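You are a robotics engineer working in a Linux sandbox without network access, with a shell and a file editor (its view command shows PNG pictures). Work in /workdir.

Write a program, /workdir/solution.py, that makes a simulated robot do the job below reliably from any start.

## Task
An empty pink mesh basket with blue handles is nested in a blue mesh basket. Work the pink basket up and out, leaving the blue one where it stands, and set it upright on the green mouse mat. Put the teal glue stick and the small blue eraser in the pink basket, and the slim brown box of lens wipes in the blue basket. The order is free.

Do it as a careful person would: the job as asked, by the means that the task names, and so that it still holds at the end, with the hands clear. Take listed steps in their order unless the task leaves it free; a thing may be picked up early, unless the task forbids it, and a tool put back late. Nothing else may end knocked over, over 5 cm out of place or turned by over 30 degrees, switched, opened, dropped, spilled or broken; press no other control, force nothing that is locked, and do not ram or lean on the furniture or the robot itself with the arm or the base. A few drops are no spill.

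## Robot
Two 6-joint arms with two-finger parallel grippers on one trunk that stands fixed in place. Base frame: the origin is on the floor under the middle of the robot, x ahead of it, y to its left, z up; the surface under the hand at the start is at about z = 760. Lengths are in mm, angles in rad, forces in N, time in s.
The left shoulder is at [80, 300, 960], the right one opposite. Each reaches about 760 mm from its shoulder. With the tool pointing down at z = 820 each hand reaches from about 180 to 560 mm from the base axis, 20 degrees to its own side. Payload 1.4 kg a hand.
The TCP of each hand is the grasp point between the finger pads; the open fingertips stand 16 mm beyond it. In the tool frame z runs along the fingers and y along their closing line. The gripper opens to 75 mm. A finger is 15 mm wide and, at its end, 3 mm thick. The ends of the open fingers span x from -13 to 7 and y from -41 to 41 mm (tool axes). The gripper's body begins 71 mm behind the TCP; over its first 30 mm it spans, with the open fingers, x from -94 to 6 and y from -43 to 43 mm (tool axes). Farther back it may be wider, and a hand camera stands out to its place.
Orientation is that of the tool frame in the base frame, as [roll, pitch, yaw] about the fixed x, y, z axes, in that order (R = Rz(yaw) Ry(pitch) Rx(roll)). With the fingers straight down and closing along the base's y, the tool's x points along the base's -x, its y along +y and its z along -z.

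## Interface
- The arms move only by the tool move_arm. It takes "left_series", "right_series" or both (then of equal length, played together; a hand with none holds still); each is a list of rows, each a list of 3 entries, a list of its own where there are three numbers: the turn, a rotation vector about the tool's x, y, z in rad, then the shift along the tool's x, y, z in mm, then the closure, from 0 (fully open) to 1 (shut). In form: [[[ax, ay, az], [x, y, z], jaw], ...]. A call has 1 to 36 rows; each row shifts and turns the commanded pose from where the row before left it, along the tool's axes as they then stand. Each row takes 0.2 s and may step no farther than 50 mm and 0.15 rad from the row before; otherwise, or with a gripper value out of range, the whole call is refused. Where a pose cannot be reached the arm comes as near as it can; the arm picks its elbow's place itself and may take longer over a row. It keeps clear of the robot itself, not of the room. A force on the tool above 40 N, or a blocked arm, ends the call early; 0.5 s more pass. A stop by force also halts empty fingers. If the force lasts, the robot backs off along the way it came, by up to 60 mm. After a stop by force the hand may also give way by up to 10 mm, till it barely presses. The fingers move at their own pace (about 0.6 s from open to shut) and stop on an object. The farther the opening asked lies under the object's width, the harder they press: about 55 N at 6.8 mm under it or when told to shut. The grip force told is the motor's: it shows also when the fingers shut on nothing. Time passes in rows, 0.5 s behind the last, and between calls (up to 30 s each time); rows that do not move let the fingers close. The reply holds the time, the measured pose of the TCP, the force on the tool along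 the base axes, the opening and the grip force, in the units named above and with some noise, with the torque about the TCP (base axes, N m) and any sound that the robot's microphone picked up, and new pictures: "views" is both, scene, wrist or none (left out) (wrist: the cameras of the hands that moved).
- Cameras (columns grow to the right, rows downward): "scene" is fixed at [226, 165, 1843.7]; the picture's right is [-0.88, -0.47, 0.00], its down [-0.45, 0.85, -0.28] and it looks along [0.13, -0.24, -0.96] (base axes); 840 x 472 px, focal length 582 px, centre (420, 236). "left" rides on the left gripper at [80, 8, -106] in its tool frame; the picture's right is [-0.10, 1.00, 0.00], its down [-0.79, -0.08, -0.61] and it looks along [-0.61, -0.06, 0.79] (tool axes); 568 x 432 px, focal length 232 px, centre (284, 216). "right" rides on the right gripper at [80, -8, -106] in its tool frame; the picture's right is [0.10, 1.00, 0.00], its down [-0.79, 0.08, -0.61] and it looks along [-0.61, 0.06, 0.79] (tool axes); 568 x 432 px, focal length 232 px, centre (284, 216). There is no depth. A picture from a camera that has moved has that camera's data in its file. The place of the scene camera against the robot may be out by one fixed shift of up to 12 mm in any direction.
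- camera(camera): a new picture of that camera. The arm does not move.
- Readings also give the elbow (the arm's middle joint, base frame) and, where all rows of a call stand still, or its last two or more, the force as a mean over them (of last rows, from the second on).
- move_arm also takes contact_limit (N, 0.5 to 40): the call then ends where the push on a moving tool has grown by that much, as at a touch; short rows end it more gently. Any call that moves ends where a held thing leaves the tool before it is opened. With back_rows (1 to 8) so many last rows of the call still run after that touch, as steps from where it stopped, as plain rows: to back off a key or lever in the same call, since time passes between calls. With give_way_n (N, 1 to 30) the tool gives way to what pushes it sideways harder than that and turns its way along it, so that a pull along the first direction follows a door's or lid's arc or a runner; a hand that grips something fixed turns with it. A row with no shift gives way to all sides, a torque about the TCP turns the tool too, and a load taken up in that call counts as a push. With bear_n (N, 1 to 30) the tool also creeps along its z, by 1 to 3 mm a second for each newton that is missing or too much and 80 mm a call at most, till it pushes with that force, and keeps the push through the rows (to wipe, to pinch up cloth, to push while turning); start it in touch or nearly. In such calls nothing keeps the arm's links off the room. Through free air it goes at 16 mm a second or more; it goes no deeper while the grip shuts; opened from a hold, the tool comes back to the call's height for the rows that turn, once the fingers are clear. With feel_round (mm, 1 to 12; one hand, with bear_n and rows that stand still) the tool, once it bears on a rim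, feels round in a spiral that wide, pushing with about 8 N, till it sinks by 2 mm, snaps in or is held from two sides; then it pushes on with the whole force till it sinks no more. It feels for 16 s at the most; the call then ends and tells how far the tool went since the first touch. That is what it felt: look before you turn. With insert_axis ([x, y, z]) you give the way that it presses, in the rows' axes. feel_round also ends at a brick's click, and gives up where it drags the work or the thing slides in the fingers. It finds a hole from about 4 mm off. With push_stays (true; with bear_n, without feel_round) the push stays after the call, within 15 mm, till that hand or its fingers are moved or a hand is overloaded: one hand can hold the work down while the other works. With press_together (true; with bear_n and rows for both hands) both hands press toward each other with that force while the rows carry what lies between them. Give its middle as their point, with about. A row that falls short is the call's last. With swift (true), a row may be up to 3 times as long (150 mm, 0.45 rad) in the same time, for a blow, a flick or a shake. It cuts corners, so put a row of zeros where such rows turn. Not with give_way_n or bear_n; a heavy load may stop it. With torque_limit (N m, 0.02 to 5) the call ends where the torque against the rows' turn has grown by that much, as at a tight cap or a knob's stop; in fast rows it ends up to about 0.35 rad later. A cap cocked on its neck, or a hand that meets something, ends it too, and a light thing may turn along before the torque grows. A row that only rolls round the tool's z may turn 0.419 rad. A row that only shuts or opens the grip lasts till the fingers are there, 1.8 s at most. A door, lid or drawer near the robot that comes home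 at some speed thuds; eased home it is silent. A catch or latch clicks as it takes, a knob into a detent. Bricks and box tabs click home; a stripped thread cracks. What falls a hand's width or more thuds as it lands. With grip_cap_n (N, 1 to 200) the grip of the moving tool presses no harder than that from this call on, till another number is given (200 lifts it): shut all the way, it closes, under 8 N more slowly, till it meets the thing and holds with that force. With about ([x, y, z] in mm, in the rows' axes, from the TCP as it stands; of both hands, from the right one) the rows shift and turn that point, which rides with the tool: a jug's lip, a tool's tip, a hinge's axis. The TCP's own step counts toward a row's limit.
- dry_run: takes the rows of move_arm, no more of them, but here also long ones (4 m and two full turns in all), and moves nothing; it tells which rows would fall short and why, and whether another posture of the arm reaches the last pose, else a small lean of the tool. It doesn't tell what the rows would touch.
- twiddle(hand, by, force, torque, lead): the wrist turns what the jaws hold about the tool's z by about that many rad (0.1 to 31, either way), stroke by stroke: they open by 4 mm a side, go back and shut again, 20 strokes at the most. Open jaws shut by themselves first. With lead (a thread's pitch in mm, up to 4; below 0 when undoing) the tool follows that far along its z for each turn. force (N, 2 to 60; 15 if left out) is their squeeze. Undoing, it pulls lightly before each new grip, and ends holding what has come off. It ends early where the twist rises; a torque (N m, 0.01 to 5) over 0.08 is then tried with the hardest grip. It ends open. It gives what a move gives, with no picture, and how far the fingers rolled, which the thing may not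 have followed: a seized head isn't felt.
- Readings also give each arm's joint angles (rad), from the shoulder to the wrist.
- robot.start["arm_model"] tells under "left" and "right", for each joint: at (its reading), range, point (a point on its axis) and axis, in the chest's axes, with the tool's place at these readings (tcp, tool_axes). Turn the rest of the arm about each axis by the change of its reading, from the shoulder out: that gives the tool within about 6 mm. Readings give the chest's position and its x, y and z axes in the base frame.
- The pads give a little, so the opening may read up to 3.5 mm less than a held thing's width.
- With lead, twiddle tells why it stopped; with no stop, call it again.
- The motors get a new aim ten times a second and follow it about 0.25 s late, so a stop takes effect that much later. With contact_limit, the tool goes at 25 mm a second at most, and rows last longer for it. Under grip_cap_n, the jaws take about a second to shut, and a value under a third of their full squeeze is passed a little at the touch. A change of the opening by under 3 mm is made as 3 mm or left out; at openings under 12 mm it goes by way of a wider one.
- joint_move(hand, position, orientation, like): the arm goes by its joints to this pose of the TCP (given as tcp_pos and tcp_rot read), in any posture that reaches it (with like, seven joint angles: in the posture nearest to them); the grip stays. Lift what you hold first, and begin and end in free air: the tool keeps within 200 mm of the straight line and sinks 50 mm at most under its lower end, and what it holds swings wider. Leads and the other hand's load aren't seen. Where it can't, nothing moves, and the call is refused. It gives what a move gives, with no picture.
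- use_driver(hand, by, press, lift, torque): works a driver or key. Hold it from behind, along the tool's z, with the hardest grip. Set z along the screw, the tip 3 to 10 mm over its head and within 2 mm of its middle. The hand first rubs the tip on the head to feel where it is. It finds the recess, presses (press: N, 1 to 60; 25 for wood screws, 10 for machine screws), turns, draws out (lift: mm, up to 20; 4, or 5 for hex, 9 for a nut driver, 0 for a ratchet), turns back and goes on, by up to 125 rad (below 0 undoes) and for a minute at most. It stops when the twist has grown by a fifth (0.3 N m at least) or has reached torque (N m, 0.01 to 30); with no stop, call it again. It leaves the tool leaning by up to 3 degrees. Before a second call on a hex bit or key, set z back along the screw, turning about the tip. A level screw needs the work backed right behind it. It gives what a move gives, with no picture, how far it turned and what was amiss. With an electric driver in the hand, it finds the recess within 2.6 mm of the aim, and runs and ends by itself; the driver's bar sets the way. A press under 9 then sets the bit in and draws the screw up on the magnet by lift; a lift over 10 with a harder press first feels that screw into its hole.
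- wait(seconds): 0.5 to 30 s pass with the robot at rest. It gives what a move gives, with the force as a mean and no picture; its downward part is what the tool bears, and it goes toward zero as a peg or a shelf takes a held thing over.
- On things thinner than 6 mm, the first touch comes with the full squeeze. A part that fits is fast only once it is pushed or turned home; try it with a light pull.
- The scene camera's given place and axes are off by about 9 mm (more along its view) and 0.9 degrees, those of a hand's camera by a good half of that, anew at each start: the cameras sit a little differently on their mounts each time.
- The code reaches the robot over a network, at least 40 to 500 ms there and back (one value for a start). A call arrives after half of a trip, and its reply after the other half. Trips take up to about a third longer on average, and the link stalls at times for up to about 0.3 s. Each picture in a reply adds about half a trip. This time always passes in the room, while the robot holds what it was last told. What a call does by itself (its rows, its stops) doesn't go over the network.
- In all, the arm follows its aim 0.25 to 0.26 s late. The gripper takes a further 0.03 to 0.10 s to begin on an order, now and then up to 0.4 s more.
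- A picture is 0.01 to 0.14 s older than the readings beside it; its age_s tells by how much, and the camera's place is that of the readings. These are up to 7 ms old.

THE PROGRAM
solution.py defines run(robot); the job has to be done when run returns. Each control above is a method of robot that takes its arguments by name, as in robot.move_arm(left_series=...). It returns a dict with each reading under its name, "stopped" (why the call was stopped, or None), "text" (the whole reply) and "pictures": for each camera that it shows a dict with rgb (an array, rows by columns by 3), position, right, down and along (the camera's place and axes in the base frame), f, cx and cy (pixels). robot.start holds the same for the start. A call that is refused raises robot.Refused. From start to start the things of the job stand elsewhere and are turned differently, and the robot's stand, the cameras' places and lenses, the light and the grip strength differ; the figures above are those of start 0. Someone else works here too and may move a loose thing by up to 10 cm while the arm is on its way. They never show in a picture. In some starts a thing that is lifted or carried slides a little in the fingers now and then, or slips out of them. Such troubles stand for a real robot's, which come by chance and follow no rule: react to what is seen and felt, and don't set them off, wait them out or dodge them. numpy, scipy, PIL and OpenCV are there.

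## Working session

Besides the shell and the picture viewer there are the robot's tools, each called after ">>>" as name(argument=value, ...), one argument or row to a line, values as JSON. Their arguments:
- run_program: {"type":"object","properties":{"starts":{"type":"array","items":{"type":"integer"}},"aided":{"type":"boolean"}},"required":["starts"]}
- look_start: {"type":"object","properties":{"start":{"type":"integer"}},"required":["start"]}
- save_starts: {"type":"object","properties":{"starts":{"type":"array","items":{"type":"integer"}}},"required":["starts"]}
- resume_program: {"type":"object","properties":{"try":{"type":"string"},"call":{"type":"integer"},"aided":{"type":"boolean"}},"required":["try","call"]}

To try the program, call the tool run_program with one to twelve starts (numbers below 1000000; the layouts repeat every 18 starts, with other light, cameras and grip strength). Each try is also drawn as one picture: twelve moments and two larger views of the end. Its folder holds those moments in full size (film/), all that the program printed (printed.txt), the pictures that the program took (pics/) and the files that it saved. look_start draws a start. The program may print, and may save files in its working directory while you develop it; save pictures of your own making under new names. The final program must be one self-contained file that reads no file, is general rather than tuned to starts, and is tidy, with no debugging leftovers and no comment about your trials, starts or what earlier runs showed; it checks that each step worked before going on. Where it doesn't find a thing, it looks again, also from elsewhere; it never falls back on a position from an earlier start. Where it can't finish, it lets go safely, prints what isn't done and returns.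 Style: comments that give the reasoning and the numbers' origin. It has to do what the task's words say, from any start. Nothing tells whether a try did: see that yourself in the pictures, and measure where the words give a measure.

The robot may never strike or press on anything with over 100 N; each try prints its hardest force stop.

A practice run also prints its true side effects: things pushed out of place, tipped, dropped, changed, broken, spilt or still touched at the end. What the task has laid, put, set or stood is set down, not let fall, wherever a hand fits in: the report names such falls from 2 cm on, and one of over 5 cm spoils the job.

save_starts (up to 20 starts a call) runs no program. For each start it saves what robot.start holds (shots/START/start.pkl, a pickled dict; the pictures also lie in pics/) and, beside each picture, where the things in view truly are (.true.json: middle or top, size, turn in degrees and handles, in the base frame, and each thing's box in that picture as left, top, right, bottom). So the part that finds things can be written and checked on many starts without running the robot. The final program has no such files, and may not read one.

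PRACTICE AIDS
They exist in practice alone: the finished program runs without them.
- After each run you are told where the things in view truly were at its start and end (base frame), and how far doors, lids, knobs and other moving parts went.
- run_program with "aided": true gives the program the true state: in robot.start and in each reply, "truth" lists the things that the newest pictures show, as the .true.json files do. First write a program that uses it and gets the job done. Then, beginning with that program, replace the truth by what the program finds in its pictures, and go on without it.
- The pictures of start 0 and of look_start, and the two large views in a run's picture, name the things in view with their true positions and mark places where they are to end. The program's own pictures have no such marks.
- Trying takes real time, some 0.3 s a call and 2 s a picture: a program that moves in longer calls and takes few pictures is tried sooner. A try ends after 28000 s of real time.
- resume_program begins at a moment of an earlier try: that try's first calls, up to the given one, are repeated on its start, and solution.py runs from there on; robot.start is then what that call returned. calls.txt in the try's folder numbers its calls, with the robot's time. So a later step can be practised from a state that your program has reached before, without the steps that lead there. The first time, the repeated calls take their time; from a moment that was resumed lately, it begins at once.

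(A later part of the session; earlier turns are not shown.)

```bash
    dlog(f"  [{reply['t']:.0f}s #{DEV.get('calls')}] {s[0]} {len(rows)}r {options or ''} tool {f1(arm.tool[:3,3])} open {arm.opening} F {reply[s+'_contact_force']}", ('STOP ' + reply['stopped'][:110]) if reply['stopped'] else '',
         ' '.join(l for l in reply['text'].split('\n') if 'sound' in l or 'hear' in l))
def dev_truth(reply):
    DEV['truth'] = {t['name']: t for t in reply.get('truth', []) if 'size' in t and 'centre' in t}
def dev_view(world, arm, reply):
    DEV['n'] += 1; dev_truth(reply); DEV['matches'] = []
def dev_match(view, thing, edge, T, q, vis):
    DEV['matches'].append((thing, edge, T, q, vis))
def dev_fit(thing, q, d, m):
    if DEV['verbose'] or m > 30 and q > thing.good_fit: dlog(f'      fit {thing.name} q {q:.2f} maha {m:.1f} {f1(d[:3])} {f1(d[3:6]/DEG)} {f1(d[6:8])} {d[8]/DEG:.1f}')
NAMES = {'nested baskets': 'blue basket', 'eraser': 'blue eraser', 'box of lens wipes': 'lens wipes box'}
def dev_err(thing, T):
    t = DEV['truth'].get(NAMES.get(thing.name, thing.name))
    if not t: return ''
    c = apply(T, Z * 39.5) if isinstance(thing, Basket) else T[:3, 3]
    dy = (heading_of(T[:3, 0]) / DEG - t['yaw'] - (90 if thing.name == 'eraser' else 0) + 90) % 180 - 90
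    return f"err{f1(c - t['centre'])}" + ('' if isinstance(thing, Stick) else f"{dy:.0f}d") + (f" tilt{t['tilt']}" if t['tilt'] else '')
def dev_load(arm, found):
    T = arm.tool @ (nudged(arm.hold, found[1]) if found else arm.hold)
    dlog(f"    load {arm.load.name}", found and f"q {found[0]:.2f} {f1(found[1][:3])} {f1(found[1][3:]/DEG)}", f"tilt {np.arccos(np.abs(T[2,:3]).max())/DEG:.0f}", dev_err(arm.load, T))
def dev_seen(world, view, seen, wanted):
    best = {}
    for m in DEV['matches']:
        if m[0] not in best or m[3] > best[m[0]][3]: best[m[0]] = m
    a = view.arm
    dlog(f"  V{DEV['n']} {a.side if a else 'scene'}:", '; '.join(f"{t.name[:6]} q{best[t][3]:.2f}/{best[t][4]:.1f} " + (f"{f1(t.pose[:2,3])} {dev_err(t, t.pose)}" if t in seen else 'NO') for t in world.things if t in best),
         'MISSING ' + str([t.name for t in wanted if t not in seen]) if any(t not in seen for t in wanted) else '', f"slack {f1(a.slack[:3])}" if a else '')
    if DEV['draw']:
        im = np.clip(view.rgb * 170, 0, 255).astype(np.uint8)
        for t, edge, T, q, vis in best.values():
            for h in t.hulls:
                c = view.project(T, h)
                if len(c) > 2: cv2.polylines(im, [cv2.convexHull(((c - .5) * 16).astype(np.int32))], True, (255, 255, 0) if t in seen else (0, 255, 255), 1, cv2.LINE_AA, 4)
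            for u, v in edge[::2].astype(int): im[min(v, im.shape[0] - 1), min(u, im.shape[1] - 1)] = (255, 0, 0)
        cv2.imwrite(f"{DEV['dir']}/v{DEV['n']:03d}.jpg", im[..., ::-1], [1, 90])
class Recorder:
    def __init__(s, robot): s.r, s.start, s.Refused = robot, robot.start, robot.Refused; DEV['log'].append(('start', {}, robot.start)); DEV['calls'] = 0
    def __getattr__(s, name):
        def call(**k):
            rep = getattr(s.r, name)(**k); DEV['calls'] += 1; DEV['log'].append((name, k, rep)); return rep
        return call
E
cat > dev/t13.py <<'E'
from data import load,STARTS
import numpy as np,sys,time
exec(open('dev/p1_geom.py').read()+open('dev/p2_arm.py').read()+open('dev/p3_see.py').read()+open('dev/hooks.py').read())
import os; os.makedirs('off',exist_ok=True); DEV['dir']='off'
class R: pass
M=[]
for s in STARTS:
    st,T=load(s); r=R(); r.start=st
    arms=[Arm(r,h) for h in('left','right')]
    things=[Mat(),Basket('nested baskets','pink',2),Item('box of lens wipes',(112.,36.,17.),'brown',10),Item('eraser',(56.,27.,16.),'blue',15),Stick()]
    w=World(r,arms,things); DEV['truth']=T; dlog('==',s)
    for a in [None]+arms:
        DEV['n']+=1; DEV['matches']=[]
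        v=View(st['pictures'][a.side if a else 'scene'],a)
        if a:
            m=v.fingertips(a.mount,75)
            if m is None: dlog('NO TIPS')
            else: M.append(m[:3,3]-a.mount[:3,3]); a.mount=m
        w.observe(v,things if not a else ())
print(np.mean(M,0),np.std(M,0),len(M))
E
time python3 dev/t13.py; head -30 off/dev.txt | cut -c1-330
```

```text
[-0.23 -0.06  4.42] [4.09 2.88 4.09] 71
== 0
  V1 scene: green  q1.06/0.7 [ 570.1 -281.5] err[30.1 -1.5 -1. ]-0d; nested q0.95/1.0 [518.1  -0.3] err[28.1 -0.3  0.5]-0d; box of q0.90/0.7 [537.4 225.1] err[32.4  0.1  0.5]0d; eraser q0.83/1.0 [ 400.  -192.9] err[29.  -0.9  0. ]-1d; glue s q0.79/1.0 [ 419.1 -314.1] err[27.1 -0.1  0.5]  
  V2 left: nested q0.48/0.7 [496.1  -2.1] err[ 6.1 -2.1  0.5]0d; box of q0.79/0.6 [508.2 223.7] err[ 3.2 -1.3  0.5]1d  slack [1.5 0.6 0.6]
  V3 right: green  q0.97/0.6 [ 540.3 -282.2] err[ 0.3 -2.2 -1. ]0d; nested q0.63/0.7 [489.8  -1.3] err[-0.2 -1.3  0.5]-0d; eraser q0.91/1.0 [ 371.1 -194.2] err[ 0.1 -2.2  0. ]-0d; glue s q0.55/1.0 NO  slack [ 1.  -0.6  1.5]
== 1
  V4 scene: green  q0.84/1.0 [ 581.7 -186.2] err[-8.3 -6.2 -1. ]-0d; nested q0.76/0.9 [532.   95.4] err[-8.  -4.6  0.5]-0d; box of q0.54/1.0 NO; eraser q0.69/1.0 [ 420.9 -315. ] err[-13.1 -12.    0. ]2d; glue s q0.84/1.0 [ 427.8 -146.9] err[-28.2 -42.9 -36. ] MISSING ['box of lens wipes'] 
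  V5 left: nested q0.74/0.6 [536.3  96.8] err[-3.7 -3.2  0.5]-1d  slack [-0.6 -0.1  0.2]
  V6 right: green  q0.96/0.7 [ 592.3 -178.2] err[ 2.3  1.8 -1. ]0d; nested q0.46/0.6 NO; eraser q0.88/1.0 [ 435.9 -303.1] err[ 1.9 -0.1  0. ]1d  slack [-0.8  0.3  1.3]
== 2
  V7 scene: green  q0.95/0.9 [ 489.  -174.6] err[-1.   5.4 -1. ]0d; nested q0.98/1.0 [437.8 106.1] err[-2.2  6.1  0.5]0d; box of q0.92/0.7 [390.2 383.2] err[-1.8  4.2 10. ]0d; eraser q0.88/1.0 [340.7 -75.4] err[-1.3  5.6  0. ]0d; glue s q0.53/1.0 NO MISSING ['glue stick'] 
      fit nested baskets q 0.46 maha 33.0 [ 5.4  6.9 -0. ] [-5.1  3.4 -5.1] [-6.1 -7.2] 2.0
  V8 left: nested q0.46/0.5 NO; box of q0.86/1.0 [394.2 386.6] err[ 2.2  7.6 10. ]-0d  slack [-0.7 -0.5 -1.5]
  V9 right: green  q0.98/0.9 [ 491.3 -177.3] err[ 1.3  2.7 -1. ]1d; nested q0.52/0.4 [443.1 106.6] err[3.1 6.6 0.5]0d; eraser q0.79/0.6 [342.5 -76.8] err[0.5 4.2 0. ]2d  slack [0.1 1.  0.4]
== 3
  V10 scene: green  q1.04/0.9 [ 537.7 -173.6] err[-2.3  6.4 -1. ]0d; nested q0.95/1.0 [486.6 105.8] err[-3.4  5.8  0.5]0d; box of q0.88/1.0 [458.  427.2] err[-5.   9.2  0.5]0d; eraser q0.86/1.0 [ 405.7 -186.6] err[-1.3  5.4  5.5]0d; glue s q0.44/1.0 NO MISSING ['glue stick'] 
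  V11 left: nested q0.36/0.5 NO; box of q0.88/0.9 [457.8 419. ] err[-5.2  1.   0.5]0d  slack [0.  0.3 1.4]
  V12 right: green  q0.97/0.8 [ 539.7 -180.3] err[-0.3 -0.3 -1. ]0d; nested q0.44/0.5 NO; eraser q0.57/1.0 NO  slack [-0.3 -0.2  0.8]
== 4
  V13 scene: green  q0.91/0.8 [ 569.8 -273.9] err[29.8  6.1 -1. ]0d; nested q0.94/1.0 [517.8   8.4] err[27.8  8.4  0.5]0d; box of q0.88/1.0 [548.2 217.2] err[29.2 10.2  0.5]0d; eraser q0.78/1.0 [ 392.7 -358.1] err[28.7  3.9  0. ]-0d; glue s q0.72/1.0 [ 426.6 -193.7] err[27.6  6.3  0.5]  
  V14 left: nested q0.28/0.9 NO; box of q0.47/0.6 NO  slack [0. 0. 0.]
  V15 right: green  q0.47/0.7 NO; nested q0.40/0.7 NO; eraser q0.72/1.0 [ 388.2 -356.3] err[24.2  5.7  0. ]-0d; glue s q0.90/1.0 [ 422.  -191.3] err[23.   8.7  0.5]  slack [ 4.2 -0.1  1.7]
== 5
  V16 scene: green  q0.98/0.8 [ 520.6 -209.7] err[ 30.6 -29.7  -1. ]0d; nested q0.82/1.0 [468.1  75.2] err[ 28.1 -24.8   0.5]-0d; box of q0.80/0.3 [508.6 271.8] err[ 30.6 -25.2   0.5]-0d; eraser q0.88/1.0 [ 357.7 -155.9] err[ 29.7 -28.9   0. ]0d; glue s q0.79/1.0 [464.4 -60.9] err[ 28.4 -26.9   0.5]  
  V17 left: nested q0.28/0.8 NO; box of q0.38/0.9 NO  slack [0. 0. 0.]
  V18 right: green  q0.57/0.8 NO; nested q0.24/0.3 NO; eraser q0.24/1.0 NO; glue s q0.22/0.9 NO  slack [0. 0. 0.]
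== 6
  V19 scene: green  q0.90/0.9 [ 545.1 -235.8] err[ 5.1 -5.8 -1. ]0d; nested q0.90/1.0 [495.3  46.1] err[ 5.3 -3.9  0.5]-0d; box of q0.89/1.0 [369.7 128.3] err[ 4.7 -3.7  0.5]0d; eraser q0.80/1.0 [ 403.8 -363.5] err[ 5.8 -9.5  0. ]1d; glue s q0.74/1.0 [ 378.8 -171.7] err[ 4.8 -5.7  0.5]  
  V20 left: nested q0.61/0.6 [489.7  47.1] err[-0.3 -2.9  0.5]0d; box of q0.84/1.0 [364.4 126.7] err[-0.6 -5.3  0.5]0d  slack [0.4 0.1 0.3]
  V21 right: green  q0.98/0.9 [ 543.  -233.1] err[ 3.  -3.1 -1. ]1d; nested q0.44/0.6 NO; eraser q0.89/1.0 [ 402.3 -360.4] err[ 4.3 -6.4  0. ]1d; glue s q0.86/1.0 [ 375.1 -168.9] err[ 1.1 -2.9  0.5]  slack [ 0.1 -0.8  1.6]
== 7
real	0m33.729s
user	0m31.477s
sys	0m1.184s
```

```bash
cd /workdir && ls -la . dev && wc -l dev/*.py
```

```text
.:
total 48
drwxr-xr-x  8 agent agent 4096 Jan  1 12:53 .
drwxr-xr-x 22 root  root  4096 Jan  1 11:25 ..
drwxr-xr-x  2 agent agent 4096 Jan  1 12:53 dev
drwxr-xr-x  2 agent agent 4096 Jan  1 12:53 off
drwxr-xr-x  2 agent agent 4096 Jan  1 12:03 pics
drwxr-xr-x  7 agent agent 4096 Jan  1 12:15 runs
drwxr-xr-x 38 agent agent 4096 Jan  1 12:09 shots
-rw-r--r--  1 agent agent 5031 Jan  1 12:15 solution.py
drwxr-xr-x  3 agent agent 4096 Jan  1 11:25 start0
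-rw-r--r--  1 agent agent 1070 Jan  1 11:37 tab.py

dev:
total 144
drwxr-xr-x 2 agent agent  4096 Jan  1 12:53 .
drwxr-xr-x 8 agent agent  4096 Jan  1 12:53 ..
-rw-r--r-- 1 agent agent   560 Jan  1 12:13 S.pkl
-rw-r--r-- 1 agent agent  1289 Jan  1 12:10 data.py
-rw-r--r-- 1 agent agent  1362 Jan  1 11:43 e1.py
-rw-r--r-- 1 agent agent   929 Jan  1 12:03 e2.py
-rw-r--r-- 1 agent agent  1730 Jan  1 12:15 e3.py
-rw-r--r-- 1 agent agent  3610 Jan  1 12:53 hooks.py
-rw-r--r-- 1 agent agent  3301 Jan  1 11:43 lib0.py
-rw-r--r-- 1 agent agent   683 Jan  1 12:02 mont.py
-rw-r--r-- 1 agent agent  7384 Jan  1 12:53 p1_geom.py
-rw-r--r-- 1 agent agent  9105 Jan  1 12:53 p2_arm.py
-rw-r--r-- 1 agent agent 18244 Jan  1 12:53 p3_see.py
-rw-r--r-- 1 agent agent   658 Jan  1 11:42 t1.py
-rw-r--r-- 1 agent agent  1528 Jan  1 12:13 t10.py
-rw-r--r-- 1 agent agent  1113 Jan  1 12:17 t11.py
-rw-r--r-- 1 agent agent  2356 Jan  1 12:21 t12.py
-rw-r--r-- 1 agent agent   931 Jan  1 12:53 t13.py
-rw-r--r-- 1 agent agent  1236 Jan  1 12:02 t2.py
-rw-r--r-- 1 agent agent   676 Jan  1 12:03 t3.py
-rw-r--r-- 1 agent agent   660 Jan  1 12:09 t4.py
-rw-r--r-- 1 agent agent   977 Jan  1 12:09 t5.py
-rw-r--r-- 1 agent agent   598 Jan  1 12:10 t6.py
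-rw-r--r-- 1 agent agent   743 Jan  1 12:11 t7.py
-rw-r--r-- 1 agent agent  1996 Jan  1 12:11 t8.py
-rw-r--r-- 1 agent agent  2011 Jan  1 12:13 t8b.py
-rw-r--r-- 1 agent agent  1208 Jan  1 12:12 t9.py
-rw-r--r-- 1 agent agent  4817 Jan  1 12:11 vis0.py
   25 dev/data.py
   23 dev/e1.py
   20 dev/e2.py
   28 dev/e3.py
   51 dev/hooks.py
   59 dev/lib0.py
   12 dev/mont.py
  192 dev/p1_geom.py
  190 dev/p2_arm.py
  319 dev/p3_see.py
    6 dev/t1.py
   24 dev/t10.py
   16 dev/t11.py
   32 dev/t12.py
   20 dev/t13.py
   21 dev/t2.py
    6 dev/t3.py
   11 dev/t4.py
   19 dev/t5.py
    9 dev/t6.py
   13 dev/t7.py
   35 dev/t8.py
   35 dev/t8b.py
   23 dev/t9.py
   86 dev/vis0.py
 1275 total
```

```bash
cd /workdir && cat dev/p1_geom.py
```

```text
"""Lift the pink basket out of the blue one, set it on the mat, and sort three things into the two.

The scene camera gives a first map. The hands sit degrees off their readings, so every picture of a
hand's camera is used twice: the outlines of the things correct the map, and they correct the arm's
joint readings (a Kalman filter holds both). Grips and places are chosen by reach and by the room
that they leave round the hand. Every step is checked, and is done again from a new look if it failed.

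Lengths are in mm and angles in rad; a pose is a 4 x 4 matrix in the base frame.
"""
from itertools import product

import cv2
import numpy as np
from scipy.linalg import block_diag
from scipy.ndimage import map_coordinates
from scipy.spatial.transform import Rotation

X, Y, Z = np.eye(3)
DEG = np.pi / 180
DESK = 760.0  # height of the desk, from the task


class Setback(Exception):
    """A step did not work out; the text tells why."""


# ---------------------------------------------------------------- geometry

def turn(vector):
    return cv2.Rodrigues(np.asarray(vector, float))[0]


def turn_of(matrix):
    return Rotation.from_matrix(matrix).as_rotvec()


def pose(position=(0, 0, 0), axes=np.eye(3)):
    T = np.eye(4)
    T[:3, :3], T[:3, 3] = axes, position
    return T


def apply(T, points):
    return points @ T[:3, :3].T + T[:3, 3]


def shifted(T, shift):
    return pose(T[:3, 3] + shift, T[:3, :3])


def nudged(T, step):
    """T after a step: a shift (three numbers), then a turn about T's own origin (three more)."""
    return pose(T[:3, 3] + step[:3], turn(step[3:]) @ T[:3, :3])


def step_between(A, B):
    return np.r_[B[:3, 3] - A[:3, 3], turn_of(B[:3, :3] @ A[:3, :3].T)]


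def distance(A, B):
    return np.linalg.norm(A[:3, 3] - B[:3, 3])


def angle(A, B):
    return np.arccos(np.clip((np.sum(A[:3, :3] * B[:3, :3]) - 1) / 2, -1, 1))


def heading_of(direction):
    return np.arctan2(direction[1], direction[0])


def variances(shift, tilt):
    """Covariance of a step from the standard deviations of its shift and its turn."""
    return np.diag(np.r_[np.ones(3) * shift, np.ones(3) * tilt] ** 2)


def ring(length, width, radius, z):
    """Points round a level rectangle with rounded corners, also along its straight sides."""
    corners = []
    for quarter, (sx, sy) in enumerate([(1, 1), (-1, 1), (-1, -1), (1, -1)]):
        for a in np.linspace(0, 90 * DEG, 6 if radius > 2 else 2) + quarter * 90 * DEG:
            corners.append([sx * (length / 2 - radius) + radius * np.cos(a),
                            sy * (width / 2 - radius) + radius * np.sin(a), z])
    corners = np.array(corners)
    return np.vstack([np.linspace(a, b, 1 + int(np.linalg.norm(b - a) / 20), endpoint=False)
                      for a, b in zip(corners, np.roll(corners, -1, 0))])


def beyond_box(points, half):
    """Signed distance of points from a box (or a rectangle) about the origin."""
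    over = np.abs(points) - half
    return np.linalg.norm(np.maximum(over, 0), axis=-1) + np.minimum(over.max(axis=-1), 0)


# ---------------------------------------------------------------- the things

class Thing:
    """What a thing looks like, how it can lie, and where it is believed to be (pose, or None)."""
    size = None       # along its own x (the longest), y and z
    colour = None     # mask that gives its outline
    hallmark = None   # mask that tells it from the other things
    good_fit = 0.6    # share of its visible outline that a picture has to bear out

    def __init__(self, name, hulls, rests):
        self.name = name
        self.hulls = hulls    # convex point sets; together they make its coloured part
        self.body = np.vstack(hulls)
        self.rests = rests    # poses in which it can lie on a level surface at z = 0
        self.pose = None

    def lowest(self, T):
        return apply(T, self.body)[:, 2].min()


class Mat(Thing):
    size, colour, hallmark = np.array([250., 199., 2.]), "green", "green"

    def __init__(self):
        super().__init__("green mouse mat", [ring(250, 199, 13.5, 2)], [pose()])

    def room(self, points):
        return np.full(points.shape[:-1], np.inf)


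class Basket(Thing):
    """One basket, or several nested ones. The origin is the middle of the lowest one's underside."""
    # Measured on the baskets: outline over the folded handles, outline of the foot, and heights.
    size, colour = np.array([164., 128., 84.]), "basket"
    FOOT, WALL_TOP, WALL_HEIGHT = np.array([121., 90.]), np.array([160., 124.]), 79.0
    FLOOR, NESTING = 3.0, 40.0
    good_fit = 0.45   # the desk shows through the slats, which breaks up the outline

    def __init__(self, name, hallmark, count=1):
        hull = np.vstack([ring(*self.FOOT, 10.5, 0), ring(*self.size[:2], 23, 80),
                          ring(*self.size[:2] - 1, 22.5, self.size[2])])
        super().__init__(name, [hull + Z * self.NESTING * k for k in range(count)], [pose()])
        self.hallmark = hallmark

    def half_at(self, height):
        """Half the length and width between the sloping walls."""
        share = np.clip(height / self.WALL_HEIGHT, 0, 1)[..., None]
        return (self.FOOT + share * (self.WALL_TOP - self.FOOT)) / 2

    def room(self, points):
        """Distance of points from the walls, from within or from without."""
        local, rooms = apply(np.linalg.inv(self.pose), points), []
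        for k in range(len(self.hulls)):
            height = local[..., 2] - self.NESTING * k
            radius = np.interp(height, [0, self.WALL_HEIGHT], [10, 21])
            aside = beyond_box(local[..., :2], self.half_at(height) - radius[..., None]) - radius
            rooms.append(np.hypot(aside, np.maximum(height - self.size[2] + 2, 0)) - 2)
        return np.min(rooms, axis=0)

    def holds(self, T):
        local = apply(np.linalg.inv(self.pose), T[:3, 3])
        return local[2] < self.WALL_HEIGHT and np.all(np.abs(local[:2]) < self.half_at(local[2]))


class Item(Thing):
    """A small thing that the fingers take across its length. The origin is its middle."""

    def __init__(self, name, size, colour, squeeze):
        self.size, self.colour, self.hallmark, self.squeeze = np.array(size), colour, colour, squeeze
        length, width, height = size
        block = np.vstack([ring(length, width, 1, z) for z in (-height / 2, height / 2)])
        super().__init__(name, [block], [pose(Z * height / 2), pose(Z * width / 2, turn(X * 90 * DEG))])

    def stands(self, T):
        return abs(T[2, 0]) > 0.7

    def room(self, points):
        return beyond_box(apply(np.linalg.inv(self.pose), points), self.size / 2)


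class Stick(Item):
    """The glue stick. Only its teal cap, the last 38 mm along its x, stands out from the desk."""

    def __init__(self):
        super().__init__("glue stick", (97., 24., 24.), "teal", 15)
        upright = pose(Z * 48.5, turn(-Y * 90 * DEG))

        def part(*heights):
            return apply(np.linalg.inv(upright), np.vstack([ring(24, 24, 12, z) for z in heights]))

        self.hulls, self.body = [part(59, 96)], part(0, 24, 48, 72, 97)
        self.rests = [upright, pose(Z * 12)]

    def room(self, points):
        local = apply(np.linalg.inv(self.pose), points)
        along, out = local[..., 0], np.hypot(local[..., 1], local[..., 2])
        return beyond_box(np.stack([along, out], -1), self.size[:2] / 2)
```

```bash
cd /workdir && cat dev/p2_arm.py
```

```text
# ---------------------------------------------------------------- the arms

FULL_OPENING = 75.0
TIP = np.array([0., 0., 16.])   # middle between the fingers' ends, in tool axes
# A finger is a wedge: straight on the camera's side (x = 7), flaring on the other. Rows of tool z,
# x of the back edge and thickness, measured in pictures that one hand took of the other.
FINGER = [(16, -9, 3), (4, -27, 5), (-8, -45, 8), (-20, -63, 14), (-32, -85, 21), (-45, -90, 27),
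          (-58, -92, 27), (-70, -92, 27)]
HAND_BODY = np.vstack(
    [ring(100, 100, 1, z) - X * 44 for z in (-72, -86, -100)]             # the rail
    + [ring(70, 70, 35, z) - X * 44 for z in (-120, -150, -180)]          # the motor
    + [ring(w, w, w / 2, z) + X * 80 for w, z in ((16, -88), (40, -106))]   # the camera
    + [np.linspace([0, 0, -104], [70, 0, -104], 8)])                      # its stalk


def hand_points(opening):
    """Points on the hand's surface, in tool axes."""
    fingers = [[x, side * (opening / 2 + y), z]
               for z, back, thickness in FINGER for x in np.linspace(7, back, 2 - back // 12)
               for side in (-1, 1) for y in (0, thickness)]
    return np.vstack([fingers, HAND_BODY])


def hand_at(tip, heading, pitch, roll=0.0):
    """Tool pose with the fingers' ends at tip, leaning ahead along the heading (away from the
    camera) by pitch and to the heading's left by roll."""
    axes = turn(Z * heading) @ turn(X * roll) @ turn(-Y * pitch) @ np.diag([-1., 1., -1.])
    return pose(tip - axes @ TIP, axes)


def backed(T, length):
    """The tool pose drawn back along the fingers."""
    return shifted(T, -length * T[:3, 2])


class Arm:
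    """One arm. Poses and postures that go in and out are true ones, as far as the errors are known."""

    def __init__(self, robot, side):
        self.robot, self.side = robot, side
        start = robot.start
        model = start["arm_model"][side]
        chest = pose(start["chest position"], np.transpose(start["chest axes"]))
        self.joints = [i for i, axis in enumerate(model["axis"]) if any(axis)]
        axes = np.array(model["axis"])[self.joints] @ chest[:3, :3].T
        self.axes = axes / np.linalg.norm(axes, axis=1, keepdims=True)
        self.pivots = apply(chest, np.array(model["point"])[self.joints])
        self.home_q = np.array(model["at"])[self.joints]
        self.home = chest @ pose(model["tcp"], turn(turn_of(np.transpose(model["tool_axes"]))))
        # Stay 0.08 rad off the stops, and keep the elbow bent (it is straight at a reading of 0.24).
        self.limits = np.array(model["range"])[self.joints] + [0.08, -0.08]
        self.limits[2, 0] = 0.55
        self.offsets = np.zeros(6)   # true joint angles less their readings
        self.slack = np.zeros(6)     # the step of the tool that the offsets don't explain
        self.jaw = 0.0
        self.load = None             # the held thing
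        self.hold = None             # its pose in tool axes
        self.note(start)
        self.mount = np.linalg.inv(self.read) @ camera_pose(start["pictures"][side])

    def note(self, reply):
        tilt = Rotation.from_euler("xyz", reply[self.side + "_tcp_rot"]).as_matrix()
        self.read = pose(reply[self.side + "_tcp_pos"], tilt)
        self.q = np.array(reply[self.side + "_joint angles"])[self.joints]
        self.opening = reply[self.side + "_opening"]

    def chain(self, q):
        """Tool pose at these joint angles, and the step it takes for a turn of each joint."""
        T, axes, pivots = np.eye(4), [], []
        for axis, pivot, change in zip(self.axes, self.pivots, q - self.home_q):
            axes.append(T[:3, :3] @ axis)
            pivots.append(apply(T, pivot))
            swing = turn(axis * change)
            T = T @ pose(pivot - swing @ pivot, swing)
        T = T @ self.home
        return T, np.vstack([np.cross(axes, T[:3, 3] - np.array(pivots)).T, np.transpose(axes)])

    @property
    def posture(self):
        return self.q + self.offsets

    @property
    def tool(self):
        error = step_between(self.chain(self.q)[0], self.chain(self.posture)[0])
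        return nudged(self.read, error + self.slack)

    def bearing(self, point):
        return heading_of(point - self.pivots[0])

    def solve(self, T):
        """Posture that gives a tool pose (damped least squares), or None."""
        T = nudged(T, -self.slack)
        # Begin with the arm turned to the point and the wrist rolled to the heading.
        q, bearing = self.home_q.copy(), self.bearing(T[:3, 3])
        q[0] = bearing * self.axes[0, 2]
        q[5] = ((heading_of(-T[:3, 0]) - bearing + np.pi) % (2 * np.pi) - np.pi) * self.axes[5, 2]
        weight = np.array([1, 1, 1, 200, 200, 200])   # a turn counts like a shift at the wrist's length
        for _ in range(25):
            q = np.clip(q, *(self.limits.T + self.offsets))
            now, rates = self.chain(q)
            miss, rates = step_between(now, T) * weight, rates * weight[:, None]
            if np.linalg.norm(miss) < 0.3:
                return q
            change = np.linalg.solve(rates.T @ rates + 50 * np.eye(6), rates.T @ miss)
            q = q + change * min(1, 0.4 / np.abs(change).max())
        return None

    def within_reach(self, T, lean=40 * DEG):
        """T, or T with the fingers leaning outward just enough to reach it; None if that fails."""
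        outward = turn(Z * self.bearing(T[:3, 3])) @ -Y
        for tilt in np.arange(0, lean + DEG, 4 * DEG):
            leaning = nudged(T, np.r_[0, 0, 0, outward * tilt])
            if self.solve(leaning) is not None:
                return leaning
        return None

    def posture_for(self, T):
        T = self.within_reach(T)
        if T is None:
            raise Setback(f"the {self.side} hand can't reach a place on its way")
        return self.solve(T)

    def command(self, rows, **options):
        reply = self.robot.move_arm(**{self.side + "_series": rows}, **options)
        self.note(reply)
        dev_move(self, rows, options, reply)  #DEV
        return reply["stopped"]

    def play(self, postures, pace, **options):
        """Run through postures at pace mm a row; tell whether the robot stopped early.

        The rows begin where the tool is, not where it was told to be, so a move also takes
        back what the soft joints have left over from the last one."""
        rows, last = [], self.q
        for q in np.array(postures) - self.offsets:
            reach = np.linalg.norm(self.chain((q + last) / 2)[1][:3] @ (q - last))
            count = 1 + int(max(reach / pace, np.abs(q - last).sum() / 0.14))   # a row may turn 0.15
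            poses = [self.chain(between)[0] for between in np.linspace(last, q, count + 1)]
            for A, B in zip(poses, poses[1:]):
                step = np.linalg.inv(A) @ B
                rows.append([turn_of(step[:3, :3]).tolist(), step[:3, 3].tolist(), self.jaw])
            last = q
        stopped = any(self.command(rows[i:i + 36], **options) for i in range(0, len(rows), 36))
        if self.load and not self.grips(self.load, self.hold):
            lost, self.load = self.load, None
            lost.pose = None
            raise Setback(f"the {lost.name} slipped out of the fingers")
        return stopped

    def line(self, T, pace, **options):
        """Move the tool along a straight line; tell whether the robot stopped early."""
        goal = self.within_reach(T)
        start = self.tool
        step = step_between(start, T if goal is None else goal)
        shares = np.linspace(0, 1, 2 + int(np.linalg.norm(step[:3]) / 25))[1:]
        return self.play([self.posture_for(nudged(start, step * s)) for s in shares], pace, **options)

    def go(self, T, pace=15, within=2.0):
        """Move straight to T, and correct what friction leaves."""
        for _ in range(3):
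            if self.line(T, pace):
                raise Setback(f"the {self.side} hand ran into something")
            if distance(self.tool, T) < within:
                return

    def feel_to(self, T):
        """Move slowly to T or to the first touch; 4 N is just above what friction makes of the reading."""
        return self.line(T, 4, contact_limit=4)

    def set_jaw(self, opening, **options):
        self.jaw = float(np.clip(1 - opening / FULL_OPENING, 0, 1))
        self.command([[[0, 0, 0], [0, 0, 0], self.jaw]] * 3, **options)

    def grips(self, thing, hold):
        """Does the opening fit the thing? It may read 3.5 mm less than what is held."""
        if isinstance(thing, Basket):
            return 0.8 < self.opening < 12   # the wall is 2.5 mm thick, the handle 6 mm
        return -6 < self.opening - width_across(thing, hold) < 8

    def points(self):
        """Points on the hand and on what it holds, in tool axes."""
        hand = hand_points(self.opening)
        return np.vstack([hand, apply(self.hold, self.load.body)]) if self.load else hand


def width_across(thing, hold):
    """Width of a thing between the fingers, for its pose in tool axes."""
    return thing.size[np.argmax(np.abs(hold[1, :3]))]
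```

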